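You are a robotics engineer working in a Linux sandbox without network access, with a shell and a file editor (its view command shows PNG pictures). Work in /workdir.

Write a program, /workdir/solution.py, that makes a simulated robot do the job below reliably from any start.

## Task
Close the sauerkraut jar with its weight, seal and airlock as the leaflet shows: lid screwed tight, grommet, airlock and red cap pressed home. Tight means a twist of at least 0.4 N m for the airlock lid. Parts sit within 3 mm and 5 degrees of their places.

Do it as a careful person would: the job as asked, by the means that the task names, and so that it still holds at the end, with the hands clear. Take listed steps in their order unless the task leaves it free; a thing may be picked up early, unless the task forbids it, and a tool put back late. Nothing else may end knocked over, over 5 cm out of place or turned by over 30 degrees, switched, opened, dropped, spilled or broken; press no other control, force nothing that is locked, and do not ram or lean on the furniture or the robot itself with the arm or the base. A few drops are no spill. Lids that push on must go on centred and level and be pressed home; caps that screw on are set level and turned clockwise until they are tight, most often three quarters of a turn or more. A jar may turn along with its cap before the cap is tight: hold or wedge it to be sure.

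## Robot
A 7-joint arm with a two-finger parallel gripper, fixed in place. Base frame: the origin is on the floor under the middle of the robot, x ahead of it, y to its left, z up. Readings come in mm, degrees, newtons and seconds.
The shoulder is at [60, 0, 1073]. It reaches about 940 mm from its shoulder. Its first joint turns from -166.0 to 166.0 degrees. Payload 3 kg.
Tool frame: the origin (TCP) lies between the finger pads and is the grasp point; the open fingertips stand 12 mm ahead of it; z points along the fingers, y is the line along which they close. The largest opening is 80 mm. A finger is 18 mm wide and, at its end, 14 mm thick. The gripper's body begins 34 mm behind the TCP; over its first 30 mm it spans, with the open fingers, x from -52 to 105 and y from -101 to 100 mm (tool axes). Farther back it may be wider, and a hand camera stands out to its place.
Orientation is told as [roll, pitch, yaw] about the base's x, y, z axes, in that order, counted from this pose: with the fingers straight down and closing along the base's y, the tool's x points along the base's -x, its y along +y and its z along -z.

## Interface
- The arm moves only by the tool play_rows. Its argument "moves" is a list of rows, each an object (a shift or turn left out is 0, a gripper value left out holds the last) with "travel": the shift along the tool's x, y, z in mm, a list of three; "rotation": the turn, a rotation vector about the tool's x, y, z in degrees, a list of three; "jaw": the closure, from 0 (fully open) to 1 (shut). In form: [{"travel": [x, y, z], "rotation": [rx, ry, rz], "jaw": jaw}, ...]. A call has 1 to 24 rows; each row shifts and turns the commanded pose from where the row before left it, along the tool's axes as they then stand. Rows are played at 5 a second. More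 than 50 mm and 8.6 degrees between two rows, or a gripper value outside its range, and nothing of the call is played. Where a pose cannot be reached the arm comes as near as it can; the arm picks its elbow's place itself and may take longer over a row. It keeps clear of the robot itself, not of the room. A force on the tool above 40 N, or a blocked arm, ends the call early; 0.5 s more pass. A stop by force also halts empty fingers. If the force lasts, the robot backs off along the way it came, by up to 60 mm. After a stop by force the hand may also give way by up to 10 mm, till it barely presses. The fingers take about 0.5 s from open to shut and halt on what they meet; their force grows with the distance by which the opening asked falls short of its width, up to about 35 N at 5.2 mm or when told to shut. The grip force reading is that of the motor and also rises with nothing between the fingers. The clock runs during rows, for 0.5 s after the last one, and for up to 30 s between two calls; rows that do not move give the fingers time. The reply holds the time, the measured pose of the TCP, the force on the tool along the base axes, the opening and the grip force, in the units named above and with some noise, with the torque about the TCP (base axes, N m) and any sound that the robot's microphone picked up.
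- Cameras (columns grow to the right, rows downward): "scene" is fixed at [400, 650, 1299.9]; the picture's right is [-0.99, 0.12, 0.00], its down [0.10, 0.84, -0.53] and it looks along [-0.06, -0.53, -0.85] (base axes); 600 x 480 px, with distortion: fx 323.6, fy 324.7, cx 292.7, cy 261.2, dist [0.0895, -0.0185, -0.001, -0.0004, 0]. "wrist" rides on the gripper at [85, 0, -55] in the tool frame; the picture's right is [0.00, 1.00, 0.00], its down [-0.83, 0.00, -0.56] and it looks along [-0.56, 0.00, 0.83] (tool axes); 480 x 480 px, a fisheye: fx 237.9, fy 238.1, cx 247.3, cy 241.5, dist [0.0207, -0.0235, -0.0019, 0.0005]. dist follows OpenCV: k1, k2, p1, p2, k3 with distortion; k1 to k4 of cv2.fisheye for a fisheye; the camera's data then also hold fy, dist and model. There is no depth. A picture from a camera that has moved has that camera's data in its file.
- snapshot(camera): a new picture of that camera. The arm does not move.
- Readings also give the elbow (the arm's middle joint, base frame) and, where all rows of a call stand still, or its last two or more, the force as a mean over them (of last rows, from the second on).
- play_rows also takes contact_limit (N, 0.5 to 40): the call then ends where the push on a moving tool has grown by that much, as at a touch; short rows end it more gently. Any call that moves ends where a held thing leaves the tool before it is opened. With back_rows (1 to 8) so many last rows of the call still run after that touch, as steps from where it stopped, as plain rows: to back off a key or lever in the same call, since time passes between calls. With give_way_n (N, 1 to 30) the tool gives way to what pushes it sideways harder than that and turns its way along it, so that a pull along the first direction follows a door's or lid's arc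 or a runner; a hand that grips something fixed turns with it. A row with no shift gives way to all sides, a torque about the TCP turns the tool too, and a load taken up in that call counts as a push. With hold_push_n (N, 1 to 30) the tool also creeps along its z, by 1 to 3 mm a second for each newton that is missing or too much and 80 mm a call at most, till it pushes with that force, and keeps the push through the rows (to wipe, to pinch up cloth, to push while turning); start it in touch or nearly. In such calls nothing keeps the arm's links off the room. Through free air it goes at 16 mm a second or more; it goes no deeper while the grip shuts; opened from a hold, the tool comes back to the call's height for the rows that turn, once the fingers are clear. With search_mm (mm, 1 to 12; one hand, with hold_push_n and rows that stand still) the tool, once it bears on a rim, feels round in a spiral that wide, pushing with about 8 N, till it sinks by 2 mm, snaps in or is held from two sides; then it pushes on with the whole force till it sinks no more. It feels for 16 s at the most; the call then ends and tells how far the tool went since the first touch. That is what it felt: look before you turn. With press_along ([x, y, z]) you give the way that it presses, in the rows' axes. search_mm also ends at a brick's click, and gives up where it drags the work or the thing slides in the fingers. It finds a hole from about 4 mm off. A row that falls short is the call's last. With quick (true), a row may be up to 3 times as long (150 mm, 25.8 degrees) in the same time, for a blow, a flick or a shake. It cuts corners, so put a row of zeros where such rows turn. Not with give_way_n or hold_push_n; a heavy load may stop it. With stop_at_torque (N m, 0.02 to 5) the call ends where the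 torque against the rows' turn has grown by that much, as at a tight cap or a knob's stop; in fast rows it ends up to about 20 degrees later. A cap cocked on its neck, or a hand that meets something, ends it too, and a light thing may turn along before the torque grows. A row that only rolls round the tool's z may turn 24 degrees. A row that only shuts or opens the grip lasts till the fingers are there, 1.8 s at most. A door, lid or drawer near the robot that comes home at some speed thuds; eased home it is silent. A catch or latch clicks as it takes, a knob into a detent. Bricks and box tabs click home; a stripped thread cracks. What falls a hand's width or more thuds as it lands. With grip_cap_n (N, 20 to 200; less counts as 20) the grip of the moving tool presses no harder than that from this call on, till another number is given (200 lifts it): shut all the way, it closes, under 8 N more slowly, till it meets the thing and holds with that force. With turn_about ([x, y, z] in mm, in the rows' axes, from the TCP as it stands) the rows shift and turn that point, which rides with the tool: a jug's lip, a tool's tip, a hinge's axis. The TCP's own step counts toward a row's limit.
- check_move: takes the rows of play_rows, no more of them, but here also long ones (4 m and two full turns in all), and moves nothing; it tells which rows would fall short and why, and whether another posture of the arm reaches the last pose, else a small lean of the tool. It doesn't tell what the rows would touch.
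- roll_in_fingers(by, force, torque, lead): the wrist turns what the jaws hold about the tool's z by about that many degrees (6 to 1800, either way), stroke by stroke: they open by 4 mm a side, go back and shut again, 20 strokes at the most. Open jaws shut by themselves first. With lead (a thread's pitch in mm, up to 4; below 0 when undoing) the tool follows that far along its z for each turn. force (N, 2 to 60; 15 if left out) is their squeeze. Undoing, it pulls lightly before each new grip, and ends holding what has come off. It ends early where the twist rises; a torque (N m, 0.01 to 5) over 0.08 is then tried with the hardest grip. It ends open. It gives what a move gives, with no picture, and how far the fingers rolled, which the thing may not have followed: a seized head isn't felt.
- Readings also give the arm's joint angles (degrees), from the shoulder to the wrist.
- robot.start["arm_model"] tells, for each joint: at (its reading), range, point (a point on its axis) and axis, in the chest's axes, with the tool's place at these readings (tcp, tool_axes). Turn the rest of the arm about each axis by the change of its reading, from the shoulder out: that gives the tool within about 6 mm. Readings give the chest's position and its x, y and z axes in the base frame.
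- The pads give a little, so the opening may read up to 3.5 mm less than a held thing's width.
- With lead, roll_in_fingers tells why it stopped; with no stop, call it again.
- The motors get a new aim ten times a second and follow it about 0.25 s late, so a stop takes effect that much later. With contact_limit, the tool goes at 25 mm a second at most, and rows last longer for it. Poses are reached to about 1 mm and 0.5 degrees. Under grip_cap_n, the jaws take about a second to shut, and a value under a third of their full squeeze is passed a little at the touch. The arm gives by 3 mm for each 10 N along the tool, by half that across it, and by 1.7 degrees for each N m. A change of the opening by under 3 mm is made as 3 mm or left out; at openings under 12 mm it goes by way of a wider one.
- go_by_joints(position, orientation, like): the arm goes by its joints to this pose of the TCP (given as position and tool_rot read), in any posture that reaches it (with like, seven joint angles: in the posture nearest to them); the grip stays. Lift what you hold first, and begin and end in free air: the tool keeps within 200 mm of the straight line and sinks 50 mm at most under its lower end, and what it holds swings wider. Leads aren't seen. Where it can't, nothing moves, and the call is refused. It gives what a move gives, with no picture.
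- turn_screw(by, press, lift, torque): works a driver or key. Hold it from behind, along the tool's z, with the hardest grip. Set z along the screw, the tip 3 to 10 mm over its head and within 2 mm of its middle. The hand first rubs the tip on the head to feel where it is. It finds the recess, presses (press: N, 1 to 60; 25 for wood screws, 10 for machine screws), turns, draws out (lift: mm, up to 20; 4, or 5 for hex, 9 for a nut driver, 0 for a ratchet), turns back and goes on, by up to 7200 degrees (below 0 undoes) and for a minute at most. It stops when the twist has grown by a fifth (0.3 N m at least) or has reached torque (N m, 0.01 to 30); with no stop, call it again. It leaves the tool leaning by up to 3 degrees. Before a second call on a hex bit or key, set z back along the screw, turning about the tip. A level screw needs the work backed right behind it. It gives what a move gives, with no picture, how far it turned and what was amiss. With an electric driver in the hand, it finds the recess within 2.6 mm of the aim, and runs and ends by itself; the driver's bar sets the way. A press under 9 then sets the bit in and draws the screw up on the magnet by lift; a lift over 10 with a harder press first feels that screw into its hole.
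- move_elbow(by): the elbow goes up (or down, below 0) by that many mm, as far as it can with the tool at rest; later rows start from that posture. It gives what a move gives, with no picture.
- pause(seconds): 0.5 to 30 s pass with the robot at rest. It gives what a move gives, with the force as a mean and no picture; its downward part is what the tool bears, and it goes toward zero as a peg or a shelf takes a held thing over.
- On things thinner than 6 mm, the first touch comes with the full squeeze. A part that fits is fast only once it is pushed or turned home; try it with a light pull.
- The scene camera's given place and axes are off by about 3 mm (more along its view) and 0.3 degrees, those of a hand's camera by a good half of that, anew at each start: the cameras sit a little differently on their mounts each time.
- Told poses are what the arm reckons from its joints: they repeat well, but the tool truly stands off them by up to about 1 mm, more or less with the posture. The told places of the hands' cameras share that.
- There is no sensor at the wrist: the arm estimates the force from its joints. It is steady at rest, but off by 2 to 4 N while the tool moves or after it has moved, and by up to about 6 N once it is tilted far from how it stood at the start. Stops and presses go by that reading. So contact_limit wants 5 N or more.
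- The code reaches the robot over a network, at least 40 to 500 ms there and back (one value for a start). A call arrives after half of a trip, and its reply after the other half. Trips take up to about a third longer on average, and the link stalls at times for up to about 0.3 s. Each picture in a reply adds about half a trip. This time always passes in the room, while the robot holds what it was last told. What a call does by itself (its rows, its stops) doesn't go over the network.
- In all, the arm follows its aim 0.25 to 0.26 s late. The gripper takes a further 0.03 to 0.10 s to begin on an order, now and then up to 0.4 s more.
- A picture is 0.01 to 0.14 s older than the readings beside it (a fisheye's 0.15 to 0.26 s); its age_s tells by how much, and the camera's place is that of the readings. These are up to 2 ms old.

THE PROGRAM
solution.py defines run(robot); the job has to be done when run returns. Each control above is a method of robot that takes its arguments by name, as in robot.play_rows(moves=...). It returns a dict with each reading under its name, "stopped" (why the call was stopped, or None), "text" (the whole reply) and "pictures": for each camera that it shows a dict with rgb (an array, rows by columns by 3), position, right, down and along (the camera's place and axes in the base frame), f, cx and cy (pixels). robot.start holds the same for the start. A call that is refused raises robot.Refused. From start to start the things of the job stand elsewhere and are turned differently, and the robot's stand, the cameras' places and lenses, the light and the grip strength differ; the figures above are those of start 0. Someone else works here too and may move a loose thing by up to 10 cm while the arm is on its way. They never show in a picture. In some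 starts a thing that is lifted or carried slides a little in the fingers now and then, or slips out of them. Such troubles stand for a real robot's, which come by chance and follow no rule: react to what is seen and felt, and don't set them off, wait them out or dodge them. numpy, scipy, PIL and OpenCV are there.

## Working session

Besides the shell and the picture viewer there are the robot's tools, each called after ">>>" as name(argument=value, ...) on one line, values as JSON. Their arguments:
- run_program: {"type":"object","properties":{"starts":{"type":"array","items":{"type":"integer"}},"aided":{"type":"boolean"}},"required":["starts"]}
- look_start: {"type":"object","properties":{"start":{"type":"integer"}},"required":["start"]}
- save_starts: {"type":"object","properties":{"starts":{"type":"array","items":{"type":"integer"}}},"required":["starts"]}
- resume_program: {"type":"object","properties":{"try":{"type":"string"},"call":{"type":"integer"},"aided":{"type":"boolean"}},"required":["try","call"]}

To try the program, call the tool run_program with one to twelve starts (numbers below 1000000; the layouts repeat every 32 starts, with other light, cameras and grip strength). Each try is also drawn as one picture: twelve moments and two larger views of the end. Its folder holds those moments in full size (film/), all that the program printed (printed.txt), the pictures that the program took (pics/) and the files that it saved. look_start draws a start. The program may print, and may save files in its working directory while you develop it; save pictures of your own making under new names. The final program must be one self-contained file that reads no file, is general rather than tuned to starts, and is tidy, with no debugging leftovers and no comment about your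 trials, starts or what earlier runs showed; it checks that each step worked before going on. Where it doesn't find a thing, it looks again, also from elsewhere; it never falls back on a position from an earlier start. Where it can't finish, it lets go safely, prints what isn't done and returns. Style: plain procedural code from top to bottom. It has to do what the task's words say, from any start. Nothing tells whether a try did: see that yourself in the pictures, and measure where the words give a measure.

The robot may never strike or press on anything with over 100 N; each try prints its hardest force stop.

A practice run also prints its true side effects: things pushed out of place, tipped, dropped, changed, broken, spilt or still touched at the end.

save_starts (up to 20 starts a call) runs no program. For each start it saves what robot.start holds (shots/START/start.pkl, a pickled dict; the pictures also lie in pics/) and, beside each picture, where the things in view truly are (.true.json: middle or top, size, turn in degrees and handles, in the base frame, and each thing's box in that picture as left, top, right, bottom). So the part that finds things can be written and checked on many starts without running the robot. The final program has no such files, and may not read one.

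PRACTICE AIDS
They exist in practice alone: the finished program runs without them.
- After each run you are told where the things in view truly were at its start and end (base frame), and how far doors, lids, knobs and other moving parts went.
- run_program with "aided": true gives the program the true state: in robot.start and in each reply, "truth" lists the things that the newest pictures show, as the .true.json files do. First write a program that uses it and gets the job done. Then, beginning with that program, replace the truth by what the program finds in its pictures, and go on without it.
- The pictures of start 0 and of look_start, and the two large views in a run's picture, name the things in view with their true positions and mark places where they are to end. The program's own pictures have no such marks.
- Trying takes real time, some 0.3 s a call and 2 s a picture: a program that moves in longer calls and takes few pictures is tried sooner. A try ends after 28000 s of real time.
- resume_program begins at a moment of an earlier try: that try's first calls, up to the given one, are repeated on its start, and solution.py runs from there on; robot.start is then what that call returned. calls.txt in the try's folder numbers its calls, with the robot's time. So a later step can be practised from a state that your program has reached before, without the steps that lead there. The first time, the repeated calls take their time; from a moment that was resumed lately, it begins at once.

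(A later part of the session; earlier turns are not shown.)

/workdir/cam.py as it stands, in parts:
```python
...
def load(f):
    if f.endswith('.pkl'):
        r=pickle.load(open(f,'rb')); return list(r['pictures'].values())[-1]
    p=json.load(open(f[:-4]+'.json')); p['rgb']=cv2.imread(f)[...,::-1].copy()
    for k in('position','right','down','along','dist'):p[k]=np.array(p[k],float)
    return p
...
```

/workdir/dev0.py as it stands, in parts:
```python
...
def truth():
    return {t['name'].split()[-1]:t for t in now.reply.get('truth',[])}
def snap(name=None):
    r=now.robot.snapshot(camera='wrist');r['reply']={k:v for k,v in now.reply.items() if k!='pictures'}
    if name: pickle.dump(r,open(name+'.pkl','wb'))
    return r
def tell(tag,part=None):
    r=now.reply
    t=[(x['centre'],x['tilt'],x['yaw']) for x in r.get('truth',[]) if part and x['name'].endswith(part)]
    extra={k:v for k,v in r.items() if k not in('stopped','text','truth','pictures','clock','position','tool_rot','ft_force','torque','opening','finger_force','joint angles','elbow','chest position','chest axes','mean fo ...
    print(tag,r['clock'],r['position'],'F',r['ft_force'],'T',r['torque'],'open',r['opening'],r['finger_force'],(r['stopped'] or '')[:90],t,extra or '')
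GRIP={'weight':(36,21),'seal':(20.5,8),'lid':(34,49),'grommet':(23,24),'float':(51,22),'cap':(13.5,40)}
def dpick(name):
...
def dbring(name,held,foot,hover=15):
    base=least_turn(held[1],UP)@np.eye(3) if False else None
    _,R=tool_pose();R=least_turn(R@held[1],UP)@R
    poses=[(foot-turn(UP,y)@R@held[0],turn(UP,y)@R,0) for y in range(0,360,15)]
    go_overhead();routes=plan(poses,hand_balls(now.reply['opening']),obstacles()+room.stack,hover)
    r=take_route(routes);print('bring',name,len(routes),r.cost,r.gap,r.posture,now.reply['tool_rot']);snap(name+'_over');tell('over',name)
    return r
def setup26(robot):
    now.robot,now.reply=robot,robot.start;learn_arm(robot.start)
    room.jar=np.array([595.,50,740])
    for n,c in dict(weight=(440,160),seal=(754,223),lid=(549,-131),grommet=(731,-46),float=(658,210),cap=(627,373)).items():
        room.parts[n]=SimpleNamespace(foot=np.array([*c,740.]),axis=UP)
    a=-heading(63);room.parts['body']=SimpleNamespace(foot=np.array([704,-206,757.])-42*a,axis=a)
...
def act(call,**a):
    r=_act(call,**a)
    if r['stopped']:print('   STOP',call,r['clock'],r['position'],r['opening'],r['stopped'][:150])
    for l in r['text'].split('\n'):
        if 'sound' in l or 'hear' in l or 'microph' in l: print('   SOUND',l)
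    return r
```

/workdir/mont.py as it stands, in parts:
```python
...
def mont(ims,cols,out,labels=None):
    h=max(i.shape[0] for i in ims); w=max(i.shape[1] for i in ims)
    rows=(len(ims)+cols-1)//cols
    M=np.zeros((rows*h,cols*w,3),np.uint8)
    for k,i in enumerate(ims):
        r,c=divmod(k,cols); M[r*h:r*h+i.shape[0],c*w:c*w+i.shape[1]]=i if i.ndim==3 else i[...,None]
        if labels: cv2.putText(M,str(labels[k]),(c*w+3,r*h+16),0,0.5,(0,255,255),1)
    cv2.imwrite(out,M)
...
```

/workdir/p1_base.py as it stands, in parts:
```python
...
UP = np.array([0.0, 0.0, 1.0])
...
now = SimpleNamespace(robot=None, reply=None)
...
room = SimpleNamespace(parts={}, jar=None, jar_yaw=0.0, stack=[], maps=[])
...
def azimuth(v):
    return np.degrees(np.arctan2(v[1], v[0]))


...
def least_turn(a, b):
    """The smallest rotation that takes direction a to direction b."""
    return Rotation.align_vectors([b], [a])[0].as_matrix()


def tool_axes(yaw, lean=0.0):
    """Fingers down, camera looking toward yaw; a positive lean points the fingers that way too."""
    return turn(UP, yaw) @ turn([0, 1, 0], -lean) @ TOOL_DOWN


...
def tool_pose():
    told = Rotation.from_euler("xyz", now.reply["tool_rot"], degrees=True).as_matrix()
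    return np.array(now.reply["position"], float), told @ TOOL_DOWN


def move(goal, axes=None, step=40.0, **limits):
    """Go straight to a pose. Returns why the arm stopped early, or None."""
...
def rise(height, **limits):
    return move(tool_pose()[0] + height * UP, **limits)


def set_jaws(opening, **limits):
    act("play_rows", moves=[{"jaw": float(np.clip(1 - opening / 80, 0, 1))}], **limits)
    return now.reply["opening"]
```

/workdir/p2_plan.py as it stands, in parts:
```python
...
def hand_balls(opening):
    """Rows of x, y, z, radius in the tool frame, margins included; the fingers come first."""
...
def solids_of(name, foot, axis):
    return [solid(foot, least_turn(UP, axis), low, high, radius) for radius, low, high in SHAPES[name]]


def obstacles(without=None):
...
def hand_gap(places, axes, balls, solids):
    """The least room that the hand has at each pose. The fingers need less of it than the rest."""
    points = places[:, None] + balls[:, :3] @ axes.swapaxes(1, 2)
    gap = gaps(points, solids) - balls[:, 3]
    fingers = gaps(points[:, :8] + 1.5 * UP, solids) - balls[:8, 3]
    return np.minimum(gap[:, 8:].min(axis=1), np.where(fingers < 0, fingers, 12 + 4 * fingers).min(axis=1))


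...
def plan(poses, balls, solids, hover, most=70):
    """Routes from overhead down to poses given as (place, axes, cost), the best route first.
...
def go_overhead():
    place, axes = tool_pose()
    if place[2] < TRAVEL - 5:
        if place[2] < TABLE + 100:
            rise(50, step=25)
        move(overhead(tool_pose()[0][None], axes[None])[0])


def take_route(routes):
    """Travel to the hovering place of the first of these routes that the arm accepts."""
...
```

>>> resume_program(try="008_start26", call=53, aided=true)

```text
start 26: the program ran to its end; ended at 127 s after 35 calls; force stops 0; side effects: none; picture: runs/009_start26/film.png
truly, at the start (base frame, mm): glass pickling weight middle [440.0, 160.0, 758.0], turned 167.0 degrees; jar seal middle [754.0, 223.0, 746.0], turned 80.0 degrees; airlock float middle [658.0, 210.0, 765.0], turned 80.0 degrees; airlock lid middle [549.0, -131.0, 758.0], turned 157.0 degrees; rubber grommet middle [731.0, -46.0, 749.0], turned -78.0 degrees; airlock body middle [704.0, -206.0, 757.0], turned 63.0 degrees; airlock cap middle [627.0, 373.0, 746.0], turned 11.0 degrees; sauerkraut jar middle [595.0, 50.0, 832.0], turned -90.0 degrees; drying block middle [795.0, -110.0, 752.0], turned -90.0 degrees
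truly, at the end (base frame, mm): glass pickling weight middle [593.0, 49.0, 884.0], turned 149.0 degrees; airlock float middle [658.0, 210.0, 765.0], turned 80.0 degrees; airlock lid middle [595.0, 50.0, 929.0], turned 102.0 degrees; rubber grommet middle [731.0, -46.0, 749.0], turned -78.0 degrees; airlock body middle [704.0, -206.0, 757.0], turned 63.0 degrees; airlock cap middle [627.0, 373.0, 746.0], turned 11.0 degrees; sauerkraut jar middle [595.0, 50.0, 832.0], turned -92.0 degrees; drying block middle [795.0, -110.0, 752.0], turned -90.0 degrees; airlock leaflet middle [929.0, 204.0, 873.0], turned -89.0 degrees
 j7=-70.1 94.0 [595.3, 49.9, 943.6] F [0.2, 0.3, 4.5] T [-0.13, 0.26, 0.03] open 48.0 44.8  [([596.0, 51.0, 929.0], 0, 88.0)] 
turn j7=-30.7 95.5 [595.1, 50.2, 943.0] F [-2.1, 0.5, 5.6] T [-0.12, 0.07, 0.15] open 48.0 44.7  [([596.0, 51.0, 928.0], 0, 48.0)] 
turn j7=9.0 97.1 [595.2, 50.6, 942.4] F [-0.8, -1.7, 5.1] T [-0.04, 0.24, 0.2] open 48.0 44.4  [([596.0, 51.0, 928.0], 0, 8.0)] 
turn j7=48.8 98.7 [595.1, 50.5, 941.7] F [-2.2, 3.4, 7.6] T [-0.1, 0.08, 0.15] open 48.0 44.7  [([596.0, 51.0, 927.0], 0, -32.0)] 
turn j7=88.3 100.5 [595.5, 51.1, 941.0] F [0.4, 2.2, 6.7] T [-0.15, 0.24, 0.1] open 48.0 44.0  [([596.0, 51.0, 926.0], 0, -72.0)] 
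regrip 106.0 [594.9, 49.9, 943.7] F [-4.5, 1.1, 9.7] T [-0.22, 0.0, 0.11] open 48.8 44.7  [([595.0, 50.0, 930.0], 0, 122.0)] 
turn j7=-69.6 107.6 [594.8, 49.7, 943.2] F [-1.9, 1.8, 4.8] T [-0.23, 0.07, 0.2] open 48.8 44.8  [([595.0, 50.0, 929.0], 0, 82.0)] 
turn j7=-29.6 109.1 [594.8, 50.2, 942.4] F [-1.1, 1.6, 5.1] T [-0.14, 0.1, 0.11] open 48.8 44.8  [([595.0, 50.0, 928.0], 0, 42.0)] 
turn j7=10.0 110.7 [595.1, 50.7, 941.8] F [-2.1, 1.8, 5.4] T [-0.46, 0.01, 0.12] open 48.8 45.0  [([595.0, 51.0, 928.0], 0, 2.0)] 
turn j7=49.5 112.4 [595.3, 50.5, 941.1] F [-0.4, 3.1, 4.8] T [-0.42, 0.25, 0.21] open 48.8 45.1  [([595.0, 50.0, 927.0], 0, -38.0)] 
turn j7=88.7 114.0 [595.6, 50.6, 940.3] F [-1.6, 0.3, 7.4] T [-0.33, 0.67, 0.18] open 48.8 44.6  [([596.0, 50.0, 926.0], 0, -78.0)] 
regrip 119.9 [595.0, 49.5, 944.2] F [-3.0, -2.5, 11.4] T [-0.04, 0.23, 0.25] open 49.1 44.7  [([595.0, 50.0, 930.0], 0, 118.0)] 
more j7=-105.1 120.9 [595.3, 49.6, 944.2] F [-2.7, -1.7, 11.2] T [-0.05, 0.26, 0.27] open 49.1 45.6  [([595.0, 50.0, 930.0], 0, 114.0)] 
more j7=-100.9 121.9 [595.2, 49.6, 944.2] F [-3.8, -0.3, 10.9] T [-0.24, 0.23, 0.25] open 49.1 44.6  [([595.0, 50.0, 930.0], 0, 110.0)] 
more j7=-97.2 122.8 [595.4, 49.6, 944.1] F [-4.5, 1.0, 11.7] T [-0.21, 0.04, 0.14] open 49.1 45.3  [([596.0, 50.0, 930.0], 0, 106.0)] 
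more j7=-92.9 123.8 [594.9, 49.7, 944.0] F [-6.6, 0.1, 12.8] T [-0.27, -0.17, 0.12] open 49.1 44.7  [([595.0, 50.0, 929.0], 0, 102.0)] 
open 125.7 [594.4, 49.6, 943.8] F [-1.1, 0.8, 0.4] T [-0.05, 0.02, 0.04] open 70.2 0.0  [([595.0, 50.0, 929.0], 0, 102.0)] 
up 126.5 [595.0, 50.5, 978.3] F [0.6, 1.8, -2.0] T [-0.21, 0.13, 0.13] open 70.2 0.0  [([595.0, 50.0, 929.0], 0, 102.0)] 
{'name': 'sauerkraut jar', 'centre': [595.0, 50.0, 832.0], 'size': [88.0, 88.0, 168.0], 'yaw': -92.0, 'tilt': 0, 'foot_top_z': [748.0, 916.0]}
```

```bash
cd /workdir; head -12 runs/009_start26/printed.txt | cut -c1-200
```

```text
turn j7=88.0 73.4 [595.1, 49.9, 945.5] F [-0.9, 2.2, 7.3] T [-0.06, 0.27, 0.21] open 48.8 44.9  [([595.0, 50.0, 930.0], 0, 133.0)] 
regrip 78.8 [595.2, 49.8, 944.1] F [0.7, 0.7, 0.6] T [-0.04, 0.25, 0.11] open 48.4 44.9  [([595.0, 50.0, 930.0], 0, 136.0)] 
turn j7=-70.2 80.4 [595.2, 50.0, 943.2] F [-1.0, 1.4, 3.8] T [-0.08, 0.34, 0.26] open 48.4 44.7  [([595.0, 50.0, 929.0], 0, 96.0)] 
turn j7=-30.7 82.0 [595.1, 50.1, 942.7] F [-1.3, 0.0, 5.4] T [-0.09, 0.16, 0.11] open 48.4 45.0  [([595.0, 50.0, 929.0], 0, 56.0)] 
turn j7=9.1 83.6 [595.3, 50.2, 942.1] F [-2.4, 2.8, 6.0] T [-0.35, 0.07, 0.16] open 48.4 45.1  [([595.0, 50.0, 928.0], 0, 16.0)] 
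turn j7=48.8 85.3 [595.1, 50.2, 941.5] F [-1.2, 0.1, 4.5] T [-0.07, 0.21, 0.13] open 48.4 44.8  [([595.0, 50.0, 927.0], 0, -24.0)] 
turn j7=88.2 86.9 [595.0, 50.0, 940.8] F [-0.7, 0.7, 5.9] T [-0.02, 0.31, 0.21] open 48.4 45.1  [([595.0, 50.0, 927.0], 0, -64.0)] 
regrip 92.4 [595.6, 50.0, 944.2] F [0.9, 1.0, 9.3] T [-0.35, 0.38, 0.27] open 48.0 45.1  [([596.0, 51.0, 930.0], 0, 128.0)] 
turn j7=-70.1 94.0 [595.3, 49.9, 943.6] F [0.2, 0.3, 4.5] T [-0.13, 0.26, 0.03] open 48.0 44.8  [([596.0, 51.0, 929.0], 0, 88.0)] 
turn j7=-30.7 95.5 [595.1, 50.2, 943.0] F [-2.1, 0.5, 5.6] T [-0.12, 0.07, 0.15] open 48.0 44.7  [([596.0, 51.0, 928.0], 0, 48.0)] 
turn j7=9.0 97.1 [595.2, 50.6, 942.4] F [-0.8, -1.7, 5.1] T [-0.04, 0.24, 0.2] open 48.0 44.4  [([596.0, 51.0, 928.0], 0, 8.0)] 
turn j7=48.8 98.7 [595.1, 50.5, 941.7] F [-2.2, 3.4, 7.6] T [-0.1, 0.08, 0.15] open 48.0 44.7  [([596.0, 51.0, 927.0], 0, -32.0)] 
```

```bash
cd /workdir; cat > dev.py <<'E'
def run(robot):
    setup26(robot);J=room.jar
    for n in('weight','seal','lid'):del room.parts[n]
    for stroke in range(5):
        room_left=110-now.reply['joint angles'][6]
        for k in range(int(min(room_left,300)//40)):
            act('play_rows',moves=[{'rotation':[0,0,8]}]*5,hold_push_n=5,stop_at_torque=0.3)
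            tell(f'turn j7={now.reply["joint angles"][6]}','lid')
            if now.reply['stopped']:break
        if now.reply['stopped']:break
        z=tool_pose()[0];set_jaws(70);rise(6);act('play_rows',moves=[{'rotation':[0,0,-20]}]*14);move(z+(stroke==0)*2*UP);set_jaws(0);tell('regrip','lid')
    for k in range(8):
        act('play_rows',moves=[{'rotation':[0,0,1.5]}]*2);tell(f'more j7={now.reply["joint angles"][6]}','lid');print(truth().get('jar',{}).get('yaw'))
    set_jaws(70);tell('open','lid');rise(40);snap('lid_on');tell('up','lid');print(truth()['jar'])
E
cat p1_base.py p2_plan.py dev0.py dev.py > solution.py
```

```text
(no output)
```

>>> resume_program(try="008_start26", call=53, aided=true)

```text
start 26: the program ran to its end; ended at 121 s after 35 calls; force stops 0; side effects: none; picture: runs/010_start26/film.png
truly, at the start (base frame, mm): glass pickling weight middle [440.0, 160.0, 758.0], turned 167.0 degrees; jar seal middle [754.0, 223.0, 746.0], turned 80.0 degrees; airlock float middle [658.0, 210.0, 765.0], turned 80.0 degrees; airlock lid middle [549.0, -131.0, 758.0], turned 157.0 degrees; rubber grommet middle [731.0, -46.0, 749.0], turned -78.0 degrees; airlock body middle [704.0, -206.0, 757.0], turned 63.0 degrees; airlock cap middle [627.0, 373.0, 746.0], turned 11.0 degrees; sauerkraut jar middle [595.0, 50.0, 832.0], turned -90.0 degrees; drying block middle [795.0, -110.0, 752.0], turned -90.0 degrees
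truly, at the end (base frame, mm): glass pickling weight middle [595.0, 50.0, 884.0], turned 147.0 degrees; airlock float middle [658.0, 210.0, 765.0], turned 80.0 degrees; airlock lid middle [595.0, 50.0, 921.0], turned -19.0 degrees; rubber grommet middle [731.0, -46.0, 749.0], turned -78.0 degrees; airlock body middle [704.0, -206.0, 757.0], turned 63.0 degrees; airlock cap middle [627.0, 373.0, 746.0], turned 11.0 degrees; sauerkraut jar middle [595.0, 50.0, 832.0], turned -95.0 degrees; drying block middle [795.0, -110.0, 752.0], turned -90.0 degrees; airlock leaflet middle [929.0, 204.0, 873.0], turned -89.0 degrees
urn j7=-109.3 104.5 [595.3, 49.8, 941.2] F [-0.4, -0.1, 7.5] T [-0.05, 0.33, 0.13] open 48.0 44.8  [([595.0, 50.0, 924.0], 0, 132.0)] 
turn j7=-70.0 106.4 [595.3, 49.8, 940.9] F [-0.9, 1.0, 5.9] T [-0.15, 0.13, 0.08] open 48.0 44.8  [([595.0, 50.0, 923.0], 0, 92.0)] 
turn j7=-29.7 108.4 [595.0, 50.0, 940.1] F [-1.6, 0.3, 6.5] T [-0.22, 0.07, 0.16] open 48.0 44.5  [([595.0, 50.0, 923.0], 0, 52.0)] 
turn j7=9.8 110.0 [595.2, 50.2, 939.6] F [0.9, 0.5, 3.7] T [-0.34, 0.23, 0.18] open 48.0 44.7  [([595.0, 50.0, 922.0], 0, 12.0)] 
   STOP play_rows 111.6 [595.0, 49.7, 939.1] 48.0 stopped in row 5: the torque grew by the amount asked; the commanded pose is now the measured one
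turn j7=37.2 111.6 [595.0, 49.7, 939.1] F [1.2, 1.3, 2.4] T [-0.1, -0.07, 0.14] open 48.0 44.6 stopped in row 5: the torque grew by the amount asked; the commanded pose is now the measu [([595.0, 50.0, 921.0], 0, -18.0)] {'stopped in row 5': 'the torque grew by the amount asked; the commanded pose is now the measured one'}
more j7=38.0 112.5 [594.9, 49.8, 939.1] F [0.0, 0.4, 2.1] T [-0.22, -0.12, 1.37] open 48.0 44.6  [([595.0, 50.0, 921.0], 0, -18.0)] 
-95.0
more j7=40.9 113.5 [594.7, 50.0, 939.1] F [-4.0, -0.2, 1.2] T [-0.23, -0.02, 1.21] open 48.4 45.4  [([595.0, 50.0, 921.0], 0, -19.0)] 
-95.0
more j7=44.5 114.5 [595.2, 49.5, 939.1] F [1.6, -0.1, 0.4] T [-0.19, 0.2, 1.25] open 48.8 44.9  [([595.0, 50.0, 921.0], 0, -19.0)] 
-95.0
more j7=47.4 115.5 [594.9, 49.8, 939.1] F [1.3, 0.7, -0.9] T [-0.14, 0.14, 1.1] open 49.1 45.6  [([595.0, 50.0, 921.0], 0, -19.0)] 
-95.0
more j7=50.5 116.5 [594.7, 50.0, 939.1] F [1.3, 0.7, 0.0] T [-0.11, 0.15, 0.89] open 49.1 45.0  [([595.0, 50.0, 921.0], 0, -19.0)] 
-95.0
more j7=53.8 117.5 [594.8, 49.9, 939.1] F [0.9, 0.8, -0.5] T [-0.14, 0.16, 0.86] open 49.1 45.2  [([595.0, 50.0, 921.0], 0, -19.0)] 
-95.0
more j7=57.0 118.5 [594.8, 49.9, 939.2] F [1.3, 0.2, -0.7] T [-0.11, 0.27, 0.74] open 49.1 44.8  [([595.0, 50.0, 921.0], 0, -19.0)] 
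-95.0
more j7=60.2 119.4 [594.9, 49.8, 939.2] F [1.3, 0.1, 0.4] T [0.03, -0.02, 0.63] open 48.8 45.4  [([595.0, 50.0, 921.0], 0, -19.0)] 
-95.0
open 120.4 [594.9, 49.7, 939.2] F [1.1, 0.2, 0.3] T [-0.1, 0.16, 0.2] open 69.8 0.0  [([595.0, 50.0, 921.0], 0, -19.0)] 
up 121.2 [594.8, 49.7, 978.9] F [0.4, 0.6, -0.1] T [-0.08, 0.18, 0.11] open 69.8 0.1  [([595.0, 50.0, 921.0], 0, -19.0)] 
{'name': 'sauerkraut jar', 'centre': [595.0, 50.0, 832.0], 'size': [88.0, 88.0, 168.0], 'yaw': -95.0, 'tilt': 0, 'foot_top_z': [748.0, 916.0]}
```

```bash
cd /workdir; tail -2 runs/010_start26/calls.txt
cat > dev.py <<'E'
def run(robot):
    setup26(robot);J=room.jar
    for n in('weight','seal','lid'):del room.parts[n]
    room.stack=solids_of('lid',J+162.5*UP,UP)
    held=dpick('grommet');r=dbring('grommet',held,J+204*UP,10)
    rise(-15,step=1.5,contact_limit=6);tell('touch','grommet')
    for k in range(8):
        rise(-2);tell('push','grommet')
        if now.reply['ft_force'][2]>28:break
    snap('grommet_in');set_jaws(45);tell('rel');rise(40);snap('grommet_on');tell('up','grommet')
    set_jaws(0);p,R=tool_pose();move(J+235*UP,tool_axes(azimuth(-R[:,0])));rise(-20,step=2,contact_limit=6);tell('touch','grommet')
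    for k in range(8):
        rise(-2);tell('push','grommet')
        if now.reply['ft_force'][2]>30:break
    rise(40);set_jaws(60);snap('grommet_on2');tell('up','grommet')
E
sed -i 's/^def tell(tag,part=None):/def tell(tag,part=None):\n    if now.reply["stopped"]:tag+=" S"/; s/(r\[.stopped.\] or ..)\[:90\],//; s/extra={k:v for k,v in r.items() if k not in/extra={k:v for k,v in r.items() if not k.startswith("stopped") and k not in/' dev0.py
cat p1_base.py p2_plan.py dev0.py dev.py > solution.py
```

```text
87 121.2 s play_rows
88 121.3 s snapshot
```

>>> resume_program(try="010_start26", call=88, aided=true)

```text
start 26: the program ran to its end; ended at 163 s after 41 calls; force stops 0; side effects: none; picture: runs/011_start26/film.png
truly, at the start (base frame, mm): glass pickling weight middle [440.0, 160.0, 758.0], turned 167.0 degrees; jar seal middle [754.0, 223.0, 746.0], turned 80.0 degrees; airlock float middle [658.0, 210.0, 765.0], turned 80.0 degrees; airlock lid middle [549.0, -131.0, 758.0], turned 157.0 degrees; rubber grommet middle [731.0, -46.0, 749.0], turned -78.0 degrees; airlock body middle [704.0, -206.0, 757.0], turned 63.0 degrees; airlock cap middle [627.0, 373.0, 746.0], turned 11.0 degrees; sauerkraut jar middle [595.0, 50.0, 832.0], turned -90.0 degrees; drying block middle [795.0, -110.0, 752.0], turned -90.0 degrees
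truly, at the end (base frame, mm): glass pickling weight middle [594.0, 50.0, 884.0], turned 147.0 degrees; airlock float middle [658.0, 210.0, 765.0], turned 80.0 degrees; airlock lid middle [595.0, 50.0, 921.0], turned -19.0 degrees; rubber grommet middle [595.0, 50.0, 941.0], turned -61.0 degrees; airlock body middle [704.0, -206.0, 757.0], turned 63.0 degrees; airlock cap middle [627.0, 373.0, 746.0], turned 11.0 degrees; sauerkraut jar middle [595.0, 50.0, 832.0], turned -94.0 degrees; drying block middle [795.0, -110.0, 752.0], turned -90.0 degrees; airlock leaflet middle [929.0, 204.0, 873.0], turned -89.0 degrees
 [-0.2, 0.08, 0.26] open 22.2 45.2 [([596.0, 49.0, 949.0], 2, -60.0)] 
push 143.7 [596.2, 48.9, 962.7] F [-3.2, 2.3, 12.0] T [-0.2, 0.08, 0.26] open 22.2 44.7 [([596.0, 49.0, 948.0], 2, -60.0)] 
push 144.5 [595.9, 49.2, 962.3] F [-4.6, 2.3, 15.7] T [-0.19, 0.11, 0.25] open 22.2 44.6 [([596.0, 49.0, 948.0], 2, -60.0)] 
push 145.3 [595.3, 49.7, 961.7] F [-5.8, 2.5, 18.0] T [-0.2, 0.1, 0.26] open 22.2 44.8 [([596.0, 50.0, 947.0], 2, -60.0)] 
   SOUND heard: snap
push 146.0 [595.2, 49.5, 954.9] F [-3.6, 3.5, 10.4] T [0.02, 0.4, 0.22] open 22.2 44.9 [([595.0, 50.0, 941.0], 0, -60.0)] {'heard': 'snap'}
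push 146.8 [595.3, 49.4, 954.9] F [-4.8, 3.9, 14.1] T [0.03, 0.39, 0.23] open 22.2 44.8 [([595.0, 50.0, 941.0], 0, -60.0)] 
push 147.6 [595.3, 49.4, 954.8] F [-6.3, 4.0, 18.4] T [0.0, 0.43, 0.21] open 22.2 45.0 [([595.0, 50.0, 941.0], 0, -60.0)] 
rel 149.1 [596.0, 49.6, 954.3] F [1.0, 1.6, 1.3] T [-0.14, 0.23, 0.23] open 45.2 0.0 [] 
up 149.9 [595.9, 49.6, 988.4] F [-1.0, 0.0, -0.8] T [-0.02, -0.06, 0.08] open 45.2 0.0 [([595.0, 50.0, 941.0], 0, -60.0)] 
   STOP play_rows 154.2 [595.2, 49.6, 962.4] 0.0 stopped in row 8: the force on the tool changed by as much as was asked; the commanded pose now lies on the row's line, as far along as the tool got
touch S 154.2 [595.2, 49.6, 962.4] F [0.1, 0.6, 1.5] T [-0.17, 0.05, 0.15] open 0.0 33.9 [([595.0, 50.0, 941.0], 0, -60.0)] 
push 155.0 [595.2, 49.6, 962.4] F [-0.9, 0.5, 5.4] T [-0.19, 0.09, 0.16] open 0.0 33.6 [([595.0, 50.0, 941.0], 0, -60.0)] 
push 155.8 [595.3, 49.5, 962.4] F [-2.8, 0.2, 10.0] T [-0.21, 0.13, 0.16] open 0.0 33.8 [([595.0, 50.0, 941.0], 0, -60.0)] 
push 156.6 [595.3, 49.4, 962.4] F [-3.5, 0.2, 13.2] T [-0.18, 0.2, 0.19] open 0.0 33.2 [([595.0, 50.0, 941.0], 0, -60.0)] 
push 157.4 [595.4, 49.3, 962.4] F [-5.4, -1.9, 18.1] T [-0.27, 0.21, 0.16] open 0.0 33.9 [([595.0, 50.0, 941.0], 0, -60.0)] 
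push 158.2 [595.5, 49.2, 962.4] F [-6.3, -2.1, 21.1] T [-0.26, 0.24, 0.19] open 0.0 33.3 [([595.0, 50.0, 941.0], 0, -61.0)] 
push 158.9 [595.6, 49.2, 962.4] F [-8.2, -2.0, 26.4] T [-0.28, 0.33, 0.21] open 0.0 33.7 [([595.0, 50.0, 941.0], 0, -61.0)] 
push 159.7 [595.6, 49.1, 962.4] F [-9.4, -2.2, 30.0] T [-0.26, 0.35, 0.19] open 0.0 33.6 [([595.0, 50.0, 941.0], 0, -61.0)] 
push 160.5 [595.6, 49.1, 962.4] F [-7.6, -2.5, 32.7] T [-0.27, 0.36, 0.18] open 0.0 34.2 [([595.0, 50.0, 941.0], 0, -61.0)] 
up 162.5 [595.1, 50.2, 986.4] F [1.1, 1.5, 0.4] T [-0.16, 0.15, 0.1] open 60.1 0.0 [([595.0, 50.0, 941.0], 0, -61.0)]
```

```bash
cd /workdir; tail -1 runs/011_start26/calls.txt
cat > dev.py <<'E'
def push(name,most,n=12):
    for k in range(n):
        rise(-2);tell('push',name)
        if now.reply['ft_force'][2]>most or 'heard' in now.reply:break
def run(robot):
    setup26(robot);J=room.jar
    for n in('weight','seal','lid','grommet'):del room.parts[n]
    room.stack=solids_of('lid',J+162.5*UP,UP)+solids_of('grommet',J+191.5*UP,UP)
    part=room.parts['body'];poses=[]
    for yaw in(0,180):
        for lean in range(-40,41,5):
            R=tool_axes(azimuth(part.axis)+yaw,lean);p=part.foot+58*part.axis
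            Q=least_turn(part.axis,UP)@R
            g=hand_gap((J+(190+58)*UP)[None],Q[None],hand_balls(34),room.stack+obstacles())[0]
            if g>3 and Q[2,2]<0.1: poses.append((p,R,20*(1+Q[2,2])))
    go_overhead();routes=plan(poses,hand_balls(60),obstacles('body')+room.stack,50)
    r=take_route(routes);print(len(poses),len(routes),r.cost,r.gap,now.reply['tool_rot'])
    set_jaws(60);snap('body_hover');move(r.place,r.axes,step=15);set_jaws(0);tell('shut','body')
    p,R=tool_pose();held=(R.T@(part.foot-p),R.T@part.axis);del room.parts['body']
    rise(40,step=10);snap('body_held');tell('lift','body')
    r=dbring('body',held,J+214*UP,10);print(r.posture,r.joints)
    now.robot.snapshot(camera='scene')
    rise(-20,step=1.5,contact_limit=6);tell('touch','body');push('body',28)
    snap('body_in');set_jaws(60);tell('rel');rise(70);snap('body_on');tell('up','body')
E
cat p1_base.py p2_plan.py dev0.py dev.py > solution.py
```

```text
129 162.5 s snapshot
```

>>> resume_program(try="011_start26", call=129, aided=true)

```text
start 26: the program ran to its end; ended at 200 s after 32 calls; force stops 0; side effects: none; picture: runs/012_start26/film.png
truly, at the start (base frame, mm): glass pickling weight middle [440.0, 160.0, 758.0], turned 167.0 degrees; jar seal middle [754.0, 223.0, 746.0], turned 80.0 degrees; airlock float middle [658.0, 210.0, 765.0], turned 80.0 degrees; airlock lid middle [549.0, -131.0, 758.0], turned 157.0 degrees; rubber grommet middle [731.0, -46.0, 749.0], turned -78.0 degrees; airlock body middle [704.0, -206.0, 757.0], turned 63.0 degrees; airlock cap middle [627.0, 373.0, 746.0], turned 11.0 degrees; sauerkraut jar middle [595.0, 50.0, 832.0], turned -90.0 degrees; drying block middle [795.0, -110.0, 752.0], turned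 -90.0 degrees
truly, at the end (base frame, mm): glass pickling weight middle [595.0, 50.0, 884.0], turned 147.0 degrees; airlock float middle [658.0, 210.0, 765.0], turned 80.0 degrees; airlock lid middle [595.0, 50.0, 921.0], turned -19.0 degrees; rubber grommet middle [595.0, 50.0, 941.0], turned -61.0 degrees; airlock body middle [595.0, 50.0, 974.0], turned -132.0 degrees; airlock cap middle [627.0, 373.0, 746.0], turned 11.0 degrees; sauerkraut jar middle [595.0, 50.0, 832.0], turned -94.0 degrees; drying block middle [795.0, -110.0, 752.0], turned -90.0 degrees; airlock leaflet middle [929.0, 204.0, 873.0], turned -89.0 degrees
17 83 13.845114595839766 26.765384503099085 [-0.1, 30.0, -117.0]
shut 173.5 [696.8, -220.8, 757.2] F [0.1, 1.6, 0.9] T [-0.33, 0.17, 0.0] open 33.1 45.2 [([704.0, -206.0, 757.0], 90, 139.0)] 
lift 174.9 [696.3, -220.2, 797.1] F [-0.2, -0.5, -2.5] T [0.12, 0.02, 0.15] open 33.1 44.7 [([704.0, -206.0, 797.0], 90, 123.0)] 
bring body 69 5.077760873199524 41.34401586864227 None [-0.2, -60.0, 48.2]
over 184.1 [595.4, 49.9, 1021.7] F [1.7, 2.1, -0.5] T [-0.19, 0.17, 0.04] open 33.1 45.5 [([595.0, 50.0, 1006.0], 0, -132.0)] 
None [  10.9   -3.4  -13.2  141.    95.8   41.5 -129.6]
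touch 187.9 [594.9, 49.7, 1002.4] F [-0.3, 1.4, -0.1] T [-0.2, 0.08, -0.02] open 33.1 45.1 [([595.0, 50.0, 987.0], 0, -132.0)] 
push 188.7 [594.9, 49.6, 1001.1] F [-0.6, 1.4, -0.4] T [-0.06, 0.04, 0.01] open 33.1 44.5 [([595.0, 50.0, 985.0], 0, -132.0)] 
push 189.4 [594.9, 49.7, 998.9] F [-0.1, 1.1, 0.1] T [-0.1, 0.04, -0.08] open 33.1 45.6 [([595.0, 50.0, 983.0], 0, -132.0)] 
push 190.2 [595.0, 49.5, 996.8] F [-0.8, 1.2, 0.0] T [-0.05, -0.03, -0.07] open 33.1 44.9 [([595.0, 50.0, 981.0], 0, -132.0)] 
push 191.0 [594.9, 49.5, 995.0] F [-0.9, 1.2, 0.5] T [-0.1, -0.05, -0.05] open 33.1 45.1 [([595.0, 50.0, 979.0], 0, -132.0)] 
push 191.8 [594.9, 49.7, 992.7] F [-0.2, 2.1, 0.4] T [-0.23, -0.04, -0.12] open 33.1 45.0 [([595.0, 50.0, 977.0], 0, -132.0)] 
push 192.6 [595.1, 49.6, 991.4] F [0.1, 2.8, 0.2] T [-0.21, 0.0, -0.06] open 33.1 44.9 [([595.0, 50.0, 976.0], 0, -132.0)] 
push 193.4 [595.1, 49.6, 991.0] F [-0.5, 3.1, 5.9] T [-0.22, 0.08, -0.11] open 33.1 44.7 [([595.0, 50.0, 975.0], 0, -132.0)] 
push 194.1 [595.1, 49.6, 990.9] F [-1.4, 3.3, 10.6] T [-0.22, 0.14, -0.1] open 33.1 44.9 [([595.0, 50.0, 975.0], 0, -132.0)] 
push 194.9 [595.1, 49.6, 990.9] F [-2.2, 3.5, 15.4] T [-0.21, 0.18, -0.11] open 33.1 44.8 [([595.0, 50.0, 975.0], 0, -132.0)] 
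push 195.7 [595.0, 49.5, 990.9] F [-3.0, 3.6, 20.2] T [-0.2, 0.23, -0.09] open 33.1 44.9 [([595.0, 50.0, 975.0], 0, -132.0)] 
push 196.5 [595.0, 49.5, 990.8] F [-4.0, 4.0, 24.6] T [-0.19, 0.26, -0.11] open 33.1 45.0 [([595.0, 50.0, 975.0], 0, -132.0)] 
   SOUND heard: snap
push 197.3 [594.9, 49.8, 989.8] F [-3.7, 4.1, 25.7] T [-0.11, 0.34, -0.09] open 33.1 45.1 [([595.0, 50.0, 974.0], 0, -132.0)] {'heard': 'snap'}
rel 199.2 [595.0, 49.8, 989.8] F [-0.4, 2.3, 0.0] T [-0.25, 0.05, -0.17] open 60.1 0.0 [] 
up 200.2 [595.1, 50.7, 1049.1] F [-0.3, 1.7, -2.3] T [-0.03, -0.04, -0.08] open 60.1 0.0 [([595.0, 50.0, 974.0], 0, -132.0)]
```

```bash
cd /workdir
python3 - <<'E'
s=open('/workdir/dev.py').read()
s=s[:s.index('def run')]+'''def run(robot):
    setup26(robot);J=room.jar
    for n in('weight','seal','lid','grommet','body'):del room.parts[n]
    room.stack=solids_of('lid',J+162.5*UP,UP)+solids_of('grommet',J+191.5*UP,UP)+solids_of('body',J+192*UP,UP)
    move(J+330*UP,tool_axes(0));snap('top0');move(J+330*UP+[50,0,0],tool_axes(0));snap('top1');move(J+300*UP,tool_axes(90));snap('top2')
    GRIP['float']=(54,22)
    held=dpick('float');r=dbring('float',held,J+280*UP,10)
    rise(-52,step=4,contact_limit=6);tell('touch','float');snap('float_in');set_jaws(40);tell('rel');rise(40);snap('float_on');tell('up','float')
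    held=dpick('cap');r=dbring('cap',held,J+280*UP,10)
    rise(-22,step=1.5,contact_limit=6);tell('touch','cap');push('cap',28);snap('cap_in');set_jaws(60);rise(40);snap('cap_on');tell('up','cap')
    set_jaws(0);p,R=tool_pose();move(J+305*UP,tool_axes(azimuth(-R[:,0])));rise(-20,step=2,contact_limit=6);tell('touch','cap');push('cap',30);rise(80);snap('end');now.robot.snapshot(camera='scene')
'''
open('/workdir/dev.py','w').write(s)
E
cat p1_base.py p2_plan.py dev0.py dev.py > solution.py; tail -1 runs/012_start26/calls.txt
```

```text
161 200.3 s snapshot
```

>>> resume_program(try="012_start26", call=161, aided=true)

```text
start 26: the program ran to its end; ended at 267 s after 61 calls; force stops 0; side effects: none; picture: runs/013_start26/film.png
truly, at the start (base frame, mm): glass pickling weight middle [440.0, 160.0, 758.0], turned 167.0 degrees; jar seal middle [754.0, 223.0, 746.0], turned 80.0 degrees; airlock float middle [658.0, 210.0, 765.0], turned 80.0 degrees; airlock lid middle [549.0, -131.0, 758.0], turned 157.0 degrees; rubber grommet middle [731.0, -46.0, 749.0], turned -78.0 degrees; airlock body middle [704.0, -206.0, 757.0], turned 63.0 degrees; airlock cap middle [627.0, 373.0, 746.0], turned 11.0 degrees; sauerkraut jar middle [595.0, 50.0, 832.0], turned -90.0 degrees; drying block middle [795.0, -110.0, 752.0], turned -90.0 degrees
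truly, at the end (base frame, mm): glass pickling weight middle [595.0, 50.0, 884.0], turned 147.0 degrees; airlock lid middle [595.0, 50.0, 921.0], turned -19.0 degrees; rubber grommet middle [595.0, 50.0, 940.0], turned -61.0 degrees; airlock body middle [595.0, 50.0, 974.0], turned -132.0 degrees; airlock cap middle [595.0, 50.0, 1013.0], turned -19.0 degrees; sauerkraut jar middle [595.0, 50.0, 832.0], turned -94.0 degrees; drying block middle [795.0, -110.0, 752.0], turned -90.0 degrees
86.0], 0, 11.0)] 
bring cap 126 1.6385067012799241 46.499200475441285 None [0.1, 0.5, 105.1]
over 247.0 [596.1, 49.6, 1043.0] F [0.4, 1.4, 0.9] T [-0.16, 0.08, 0.1] open 38.6 45.3 [([596.0, 49.0, 1036.0], 0, -19.0)] 
   STOP play_rows 250.2 [595.8, 50.0, 1029.0] 38.6 stopped in row 13: the force on the tool changed by as much as was asked; the commanded pose now lies on the row's line, as far along as the tool got
touch S 250.2 [595.8, 50.0, 1029.0] F [0.5, 0.6, 1.3] T [-0.09, 0.28, 0.03] open 38.6 44.9 [([596.0, 50.0, 1022.0], 0, -19.0)] 
push 251.0 [595.7, 50.1, 1028.8] F [-0.6, 0.6, 5.2] T [-0.08, 0.36, 0.04] open 38.6 45.0 [([596.0, 50.0, 1022.0], 0, -19.0)] 
push 251.8 [595.5, 49.8, 1028.3] F [-0.1, 1.3, 2.9] T [-0.03, 0.29, 0.05] open 38.6 44.9 [([596.0, 49.0, 1021.0], 0, -19.0)] 
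push 252.6 [595.5, 49.6, 1023.3] F [0.0, 1.1, 1.6] T [-0.11, 0.23, 0.1] open 38.6 44.6 [([596.0, 49.0, 1016.0], 0, -19.0)] 
   SOUND heard: pop
push 253.4 [595.8, 49.6, 1021.2] F [0.5, 0.1, 1.0] T [-0.02, 0.11, 0.15] open 38.6 44.8 [([596.0, 49.0, 1014.0], 0, -19.0)] {'heard': 'pop'}
   SOUND heard: snap
up 255.3 [596.0, 48.8, 1061.1] F [0.9, 0.4, -1.8] T [-0.14, 0.29, 0.18] open 59.7 0.0 [([595.0, 50.0, 1014.0], 0, -19.0)] 
   STOP play_rows 259.9 [595.4, 50.5, 1032.9] 0.0 stopped in row 10: the force on the tool changed by as much as was asked; the commanded pose now lies on the row's line, as far along as the tool got
touch S 259.9 [595.4, 50.5, 1032.9] F [0.7, 0.9, 0.8] T [-0.19, 0.26, 0.05] open 0.0 33.3 [([595.0, 50.0, 1014.0], 0, -19.0)] 
push 260.7 [595.5, 50.5, 1032.8] F [0.3, 0.7, 4.0] T [-0.19, 0.28, 0.05] open 0.0 33.3 [([596.0, 50.0, 1014.0], 0, -19.0)] 
push 261.5 [595.6, 50.6, 1032.7] F [-1.0, 0.7, 7.9] T [-0.2, 0.28, 0.05] open 0.0 33.4 [([596.0, 50.0, 1014.0], 0, -19.0)] 
push 262.3 [595.4, 50.6, 1032.6] F [0.3, 0.6, 11.4] T [-0.21, 0.28, 0.03] open 0.0 33.7 [([596.0, 50.0, 1014.0], 0, -19.0)] 
push 263.0 [595.7, 50.6, 1032.5] F [-2.6, 0.4, 15.5] T [-0.22, 0.32, 0.05] open 0.0 33.4 [([596.0, 50.0, 1014.0], 0, -19.0)] 
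push 263.8 [595.6, 50.6, 1032.4] F [-1.8, 0.4, 19.1] T [-0.21, 0.32, 0.05] open 0.0 33.6 [([596.0, 50.0, 1014.0], 0, -19.0)] 
push 264.6 [595.7, 50.5, 1032.1] F [-2.5, 0.3, 22.9] T [-0.21, 0.33, 0.06] open 0.0 33.6 [([596.0, 50.0, 1014.0], 0, -19.0)] 
   SOUND heard: snap, pop
push 265.4 [595.5, 50.5, 1031.1] F [-3.1, 0.4, 24.9] T [-0.17, 0.37, 0.09] open 0.0 33.7 [([596.0, 50.0, 1013.0], 0, -19.0)] {'heard': 'snap, pop'}
   SOUND heard: snap
```

```bash
cd /workdir; head -14 runs/013_start26/printed.txt | cut -c1-200;  tail -3 runs/013_start26/printed.txt | cut -c1-200; python3 - <<'E'
from cam import *; from mont import mont
import glob
N=['011_start26/grommet_held','011_start26/grommet_over','011_start26/grommet_on2','012_start26/body_hover','012_start26/body_over','012_start26/body_on','013_start26/top0','013_start26/top1','013_start26/float_over','013_start26/float_on','013_start26/cap_over','013_start26/end']
mont([load(f'runs/{n}.pkl')['rgb'][...,::-1] for n in N],4,'tmp/a.png',N)
E
```

```text
plan float 3.1 353 1.2836428362131418 42.52260291314201 None [  6.9  39.1  12.8 106.9 -14.   35.5 -91.7] [5.6, 33.5, 14.5, 107.8, -12.3, 40.2, -92.6] [-0.1, 0.0, 119.8]
down 214.7 [658.4, 210.0, 794.2] F [0.9, 0.6, 0.2] T [-0.12, 0.28, 0.16] open 46.0 0.1 [([658.0, 210.0, 765.0], 0, 80.0)] 
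shut 215.7 [658.3, 210.1, 794.3] F [1.1, 0.5, 0.2] T [-0.1, 0.3, 0.15] open 20.7 44.8 [([658.0, 210.0, 765.0], 1, 79.0)] 
lift 217.1 [657.7, 210.0, 834.2] F [2.3, 0.7, -2.9] T [-0.08, 0.34, 0.09] open 20.7 45.1 [([658.0, 210.0, 805.0], 1, 79.0)] 
bring float 127 0.7972835962387104 87.30002295054237 None [-0.2, 0.1, 105.3]
over 222.6 [596.1, 50.4, 1084.1] F [0.8, 2.0, 1.3] T [-0.3, 0.11, 0.08] open 20.7 44.7 [([596.0, 50.0, 1053.0], 1, 65.0)] 
touch 225.9 [596.1, 50.2, 1032.4] F [1.2, -0.4, 0.6] T [-0.07, 0.15, 0.25] open 20.7 45.1 [([596.0, 50.0, 1001.0], 1, 65.0)] 
rel 227.2 [596.0, 50.3, 1032.3] F [1.1, -0.2, 0.6] T [-0.08, 0.14, 0.25] open 39.4 0.0 [] 
up 228.0 [596.0, 49.9, 1071.7] F [0.9, -0.2, -0.3] T [0.11, 0.29, -0.12] open 39.4 0.0 [([595.0, 47.0, 983.0], 0, 68.0)] 
plan cap 3.5 367 4.17767419090993 23.999980020114435 None [ 17.9  51.2  17.2  92.9 -21.4  39.2 -89.2] [16.6, 45.4, 18.8, 95.2, -19.8, 42.5, -90.2] [-0.3, 0.1, 135.1]
down 236.6 [627.4, 373.3, 753.6] F [-0.3, 0.7, 1.8] T [-0.21, 0.11, 0.13] open 63.6 0.1 [([627.0, 373.0, 746.0], 0, 11.0)] 
shut 238.1 [627.5, 372.3, 753.5] F [-0.5, 1.1, 0.6] T [-0.21, 0.18, 0.21] open 38.6 44.6 [([628.0, 372.0, 747.0], 0, 11.0)] 
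lift 239.5 [627.4, 372.3, 792.8] F [0.7, 1.1, -0.4] T [-0.17, 0.12, 0.04] open 38.6 45.2 [([628.0, 372.0, 786.0], 0, 11.0)] 
bring cap 126 1.6385067012799241 46.499200475441285 None [0.1, 0.5, 105.1]
   SOUND heard: snap, pop
push 265.4 [595.5, 50.5, 1031.1] F [-3.1, 0.4, 24.9] T [-0.17, 0.37, 0.09] open 0.0 33.7 [([596.0, 50.0, 1013.0], 0, -19.0)] {'heard': 'snap, pop'}
   SOUND heard: snap
```

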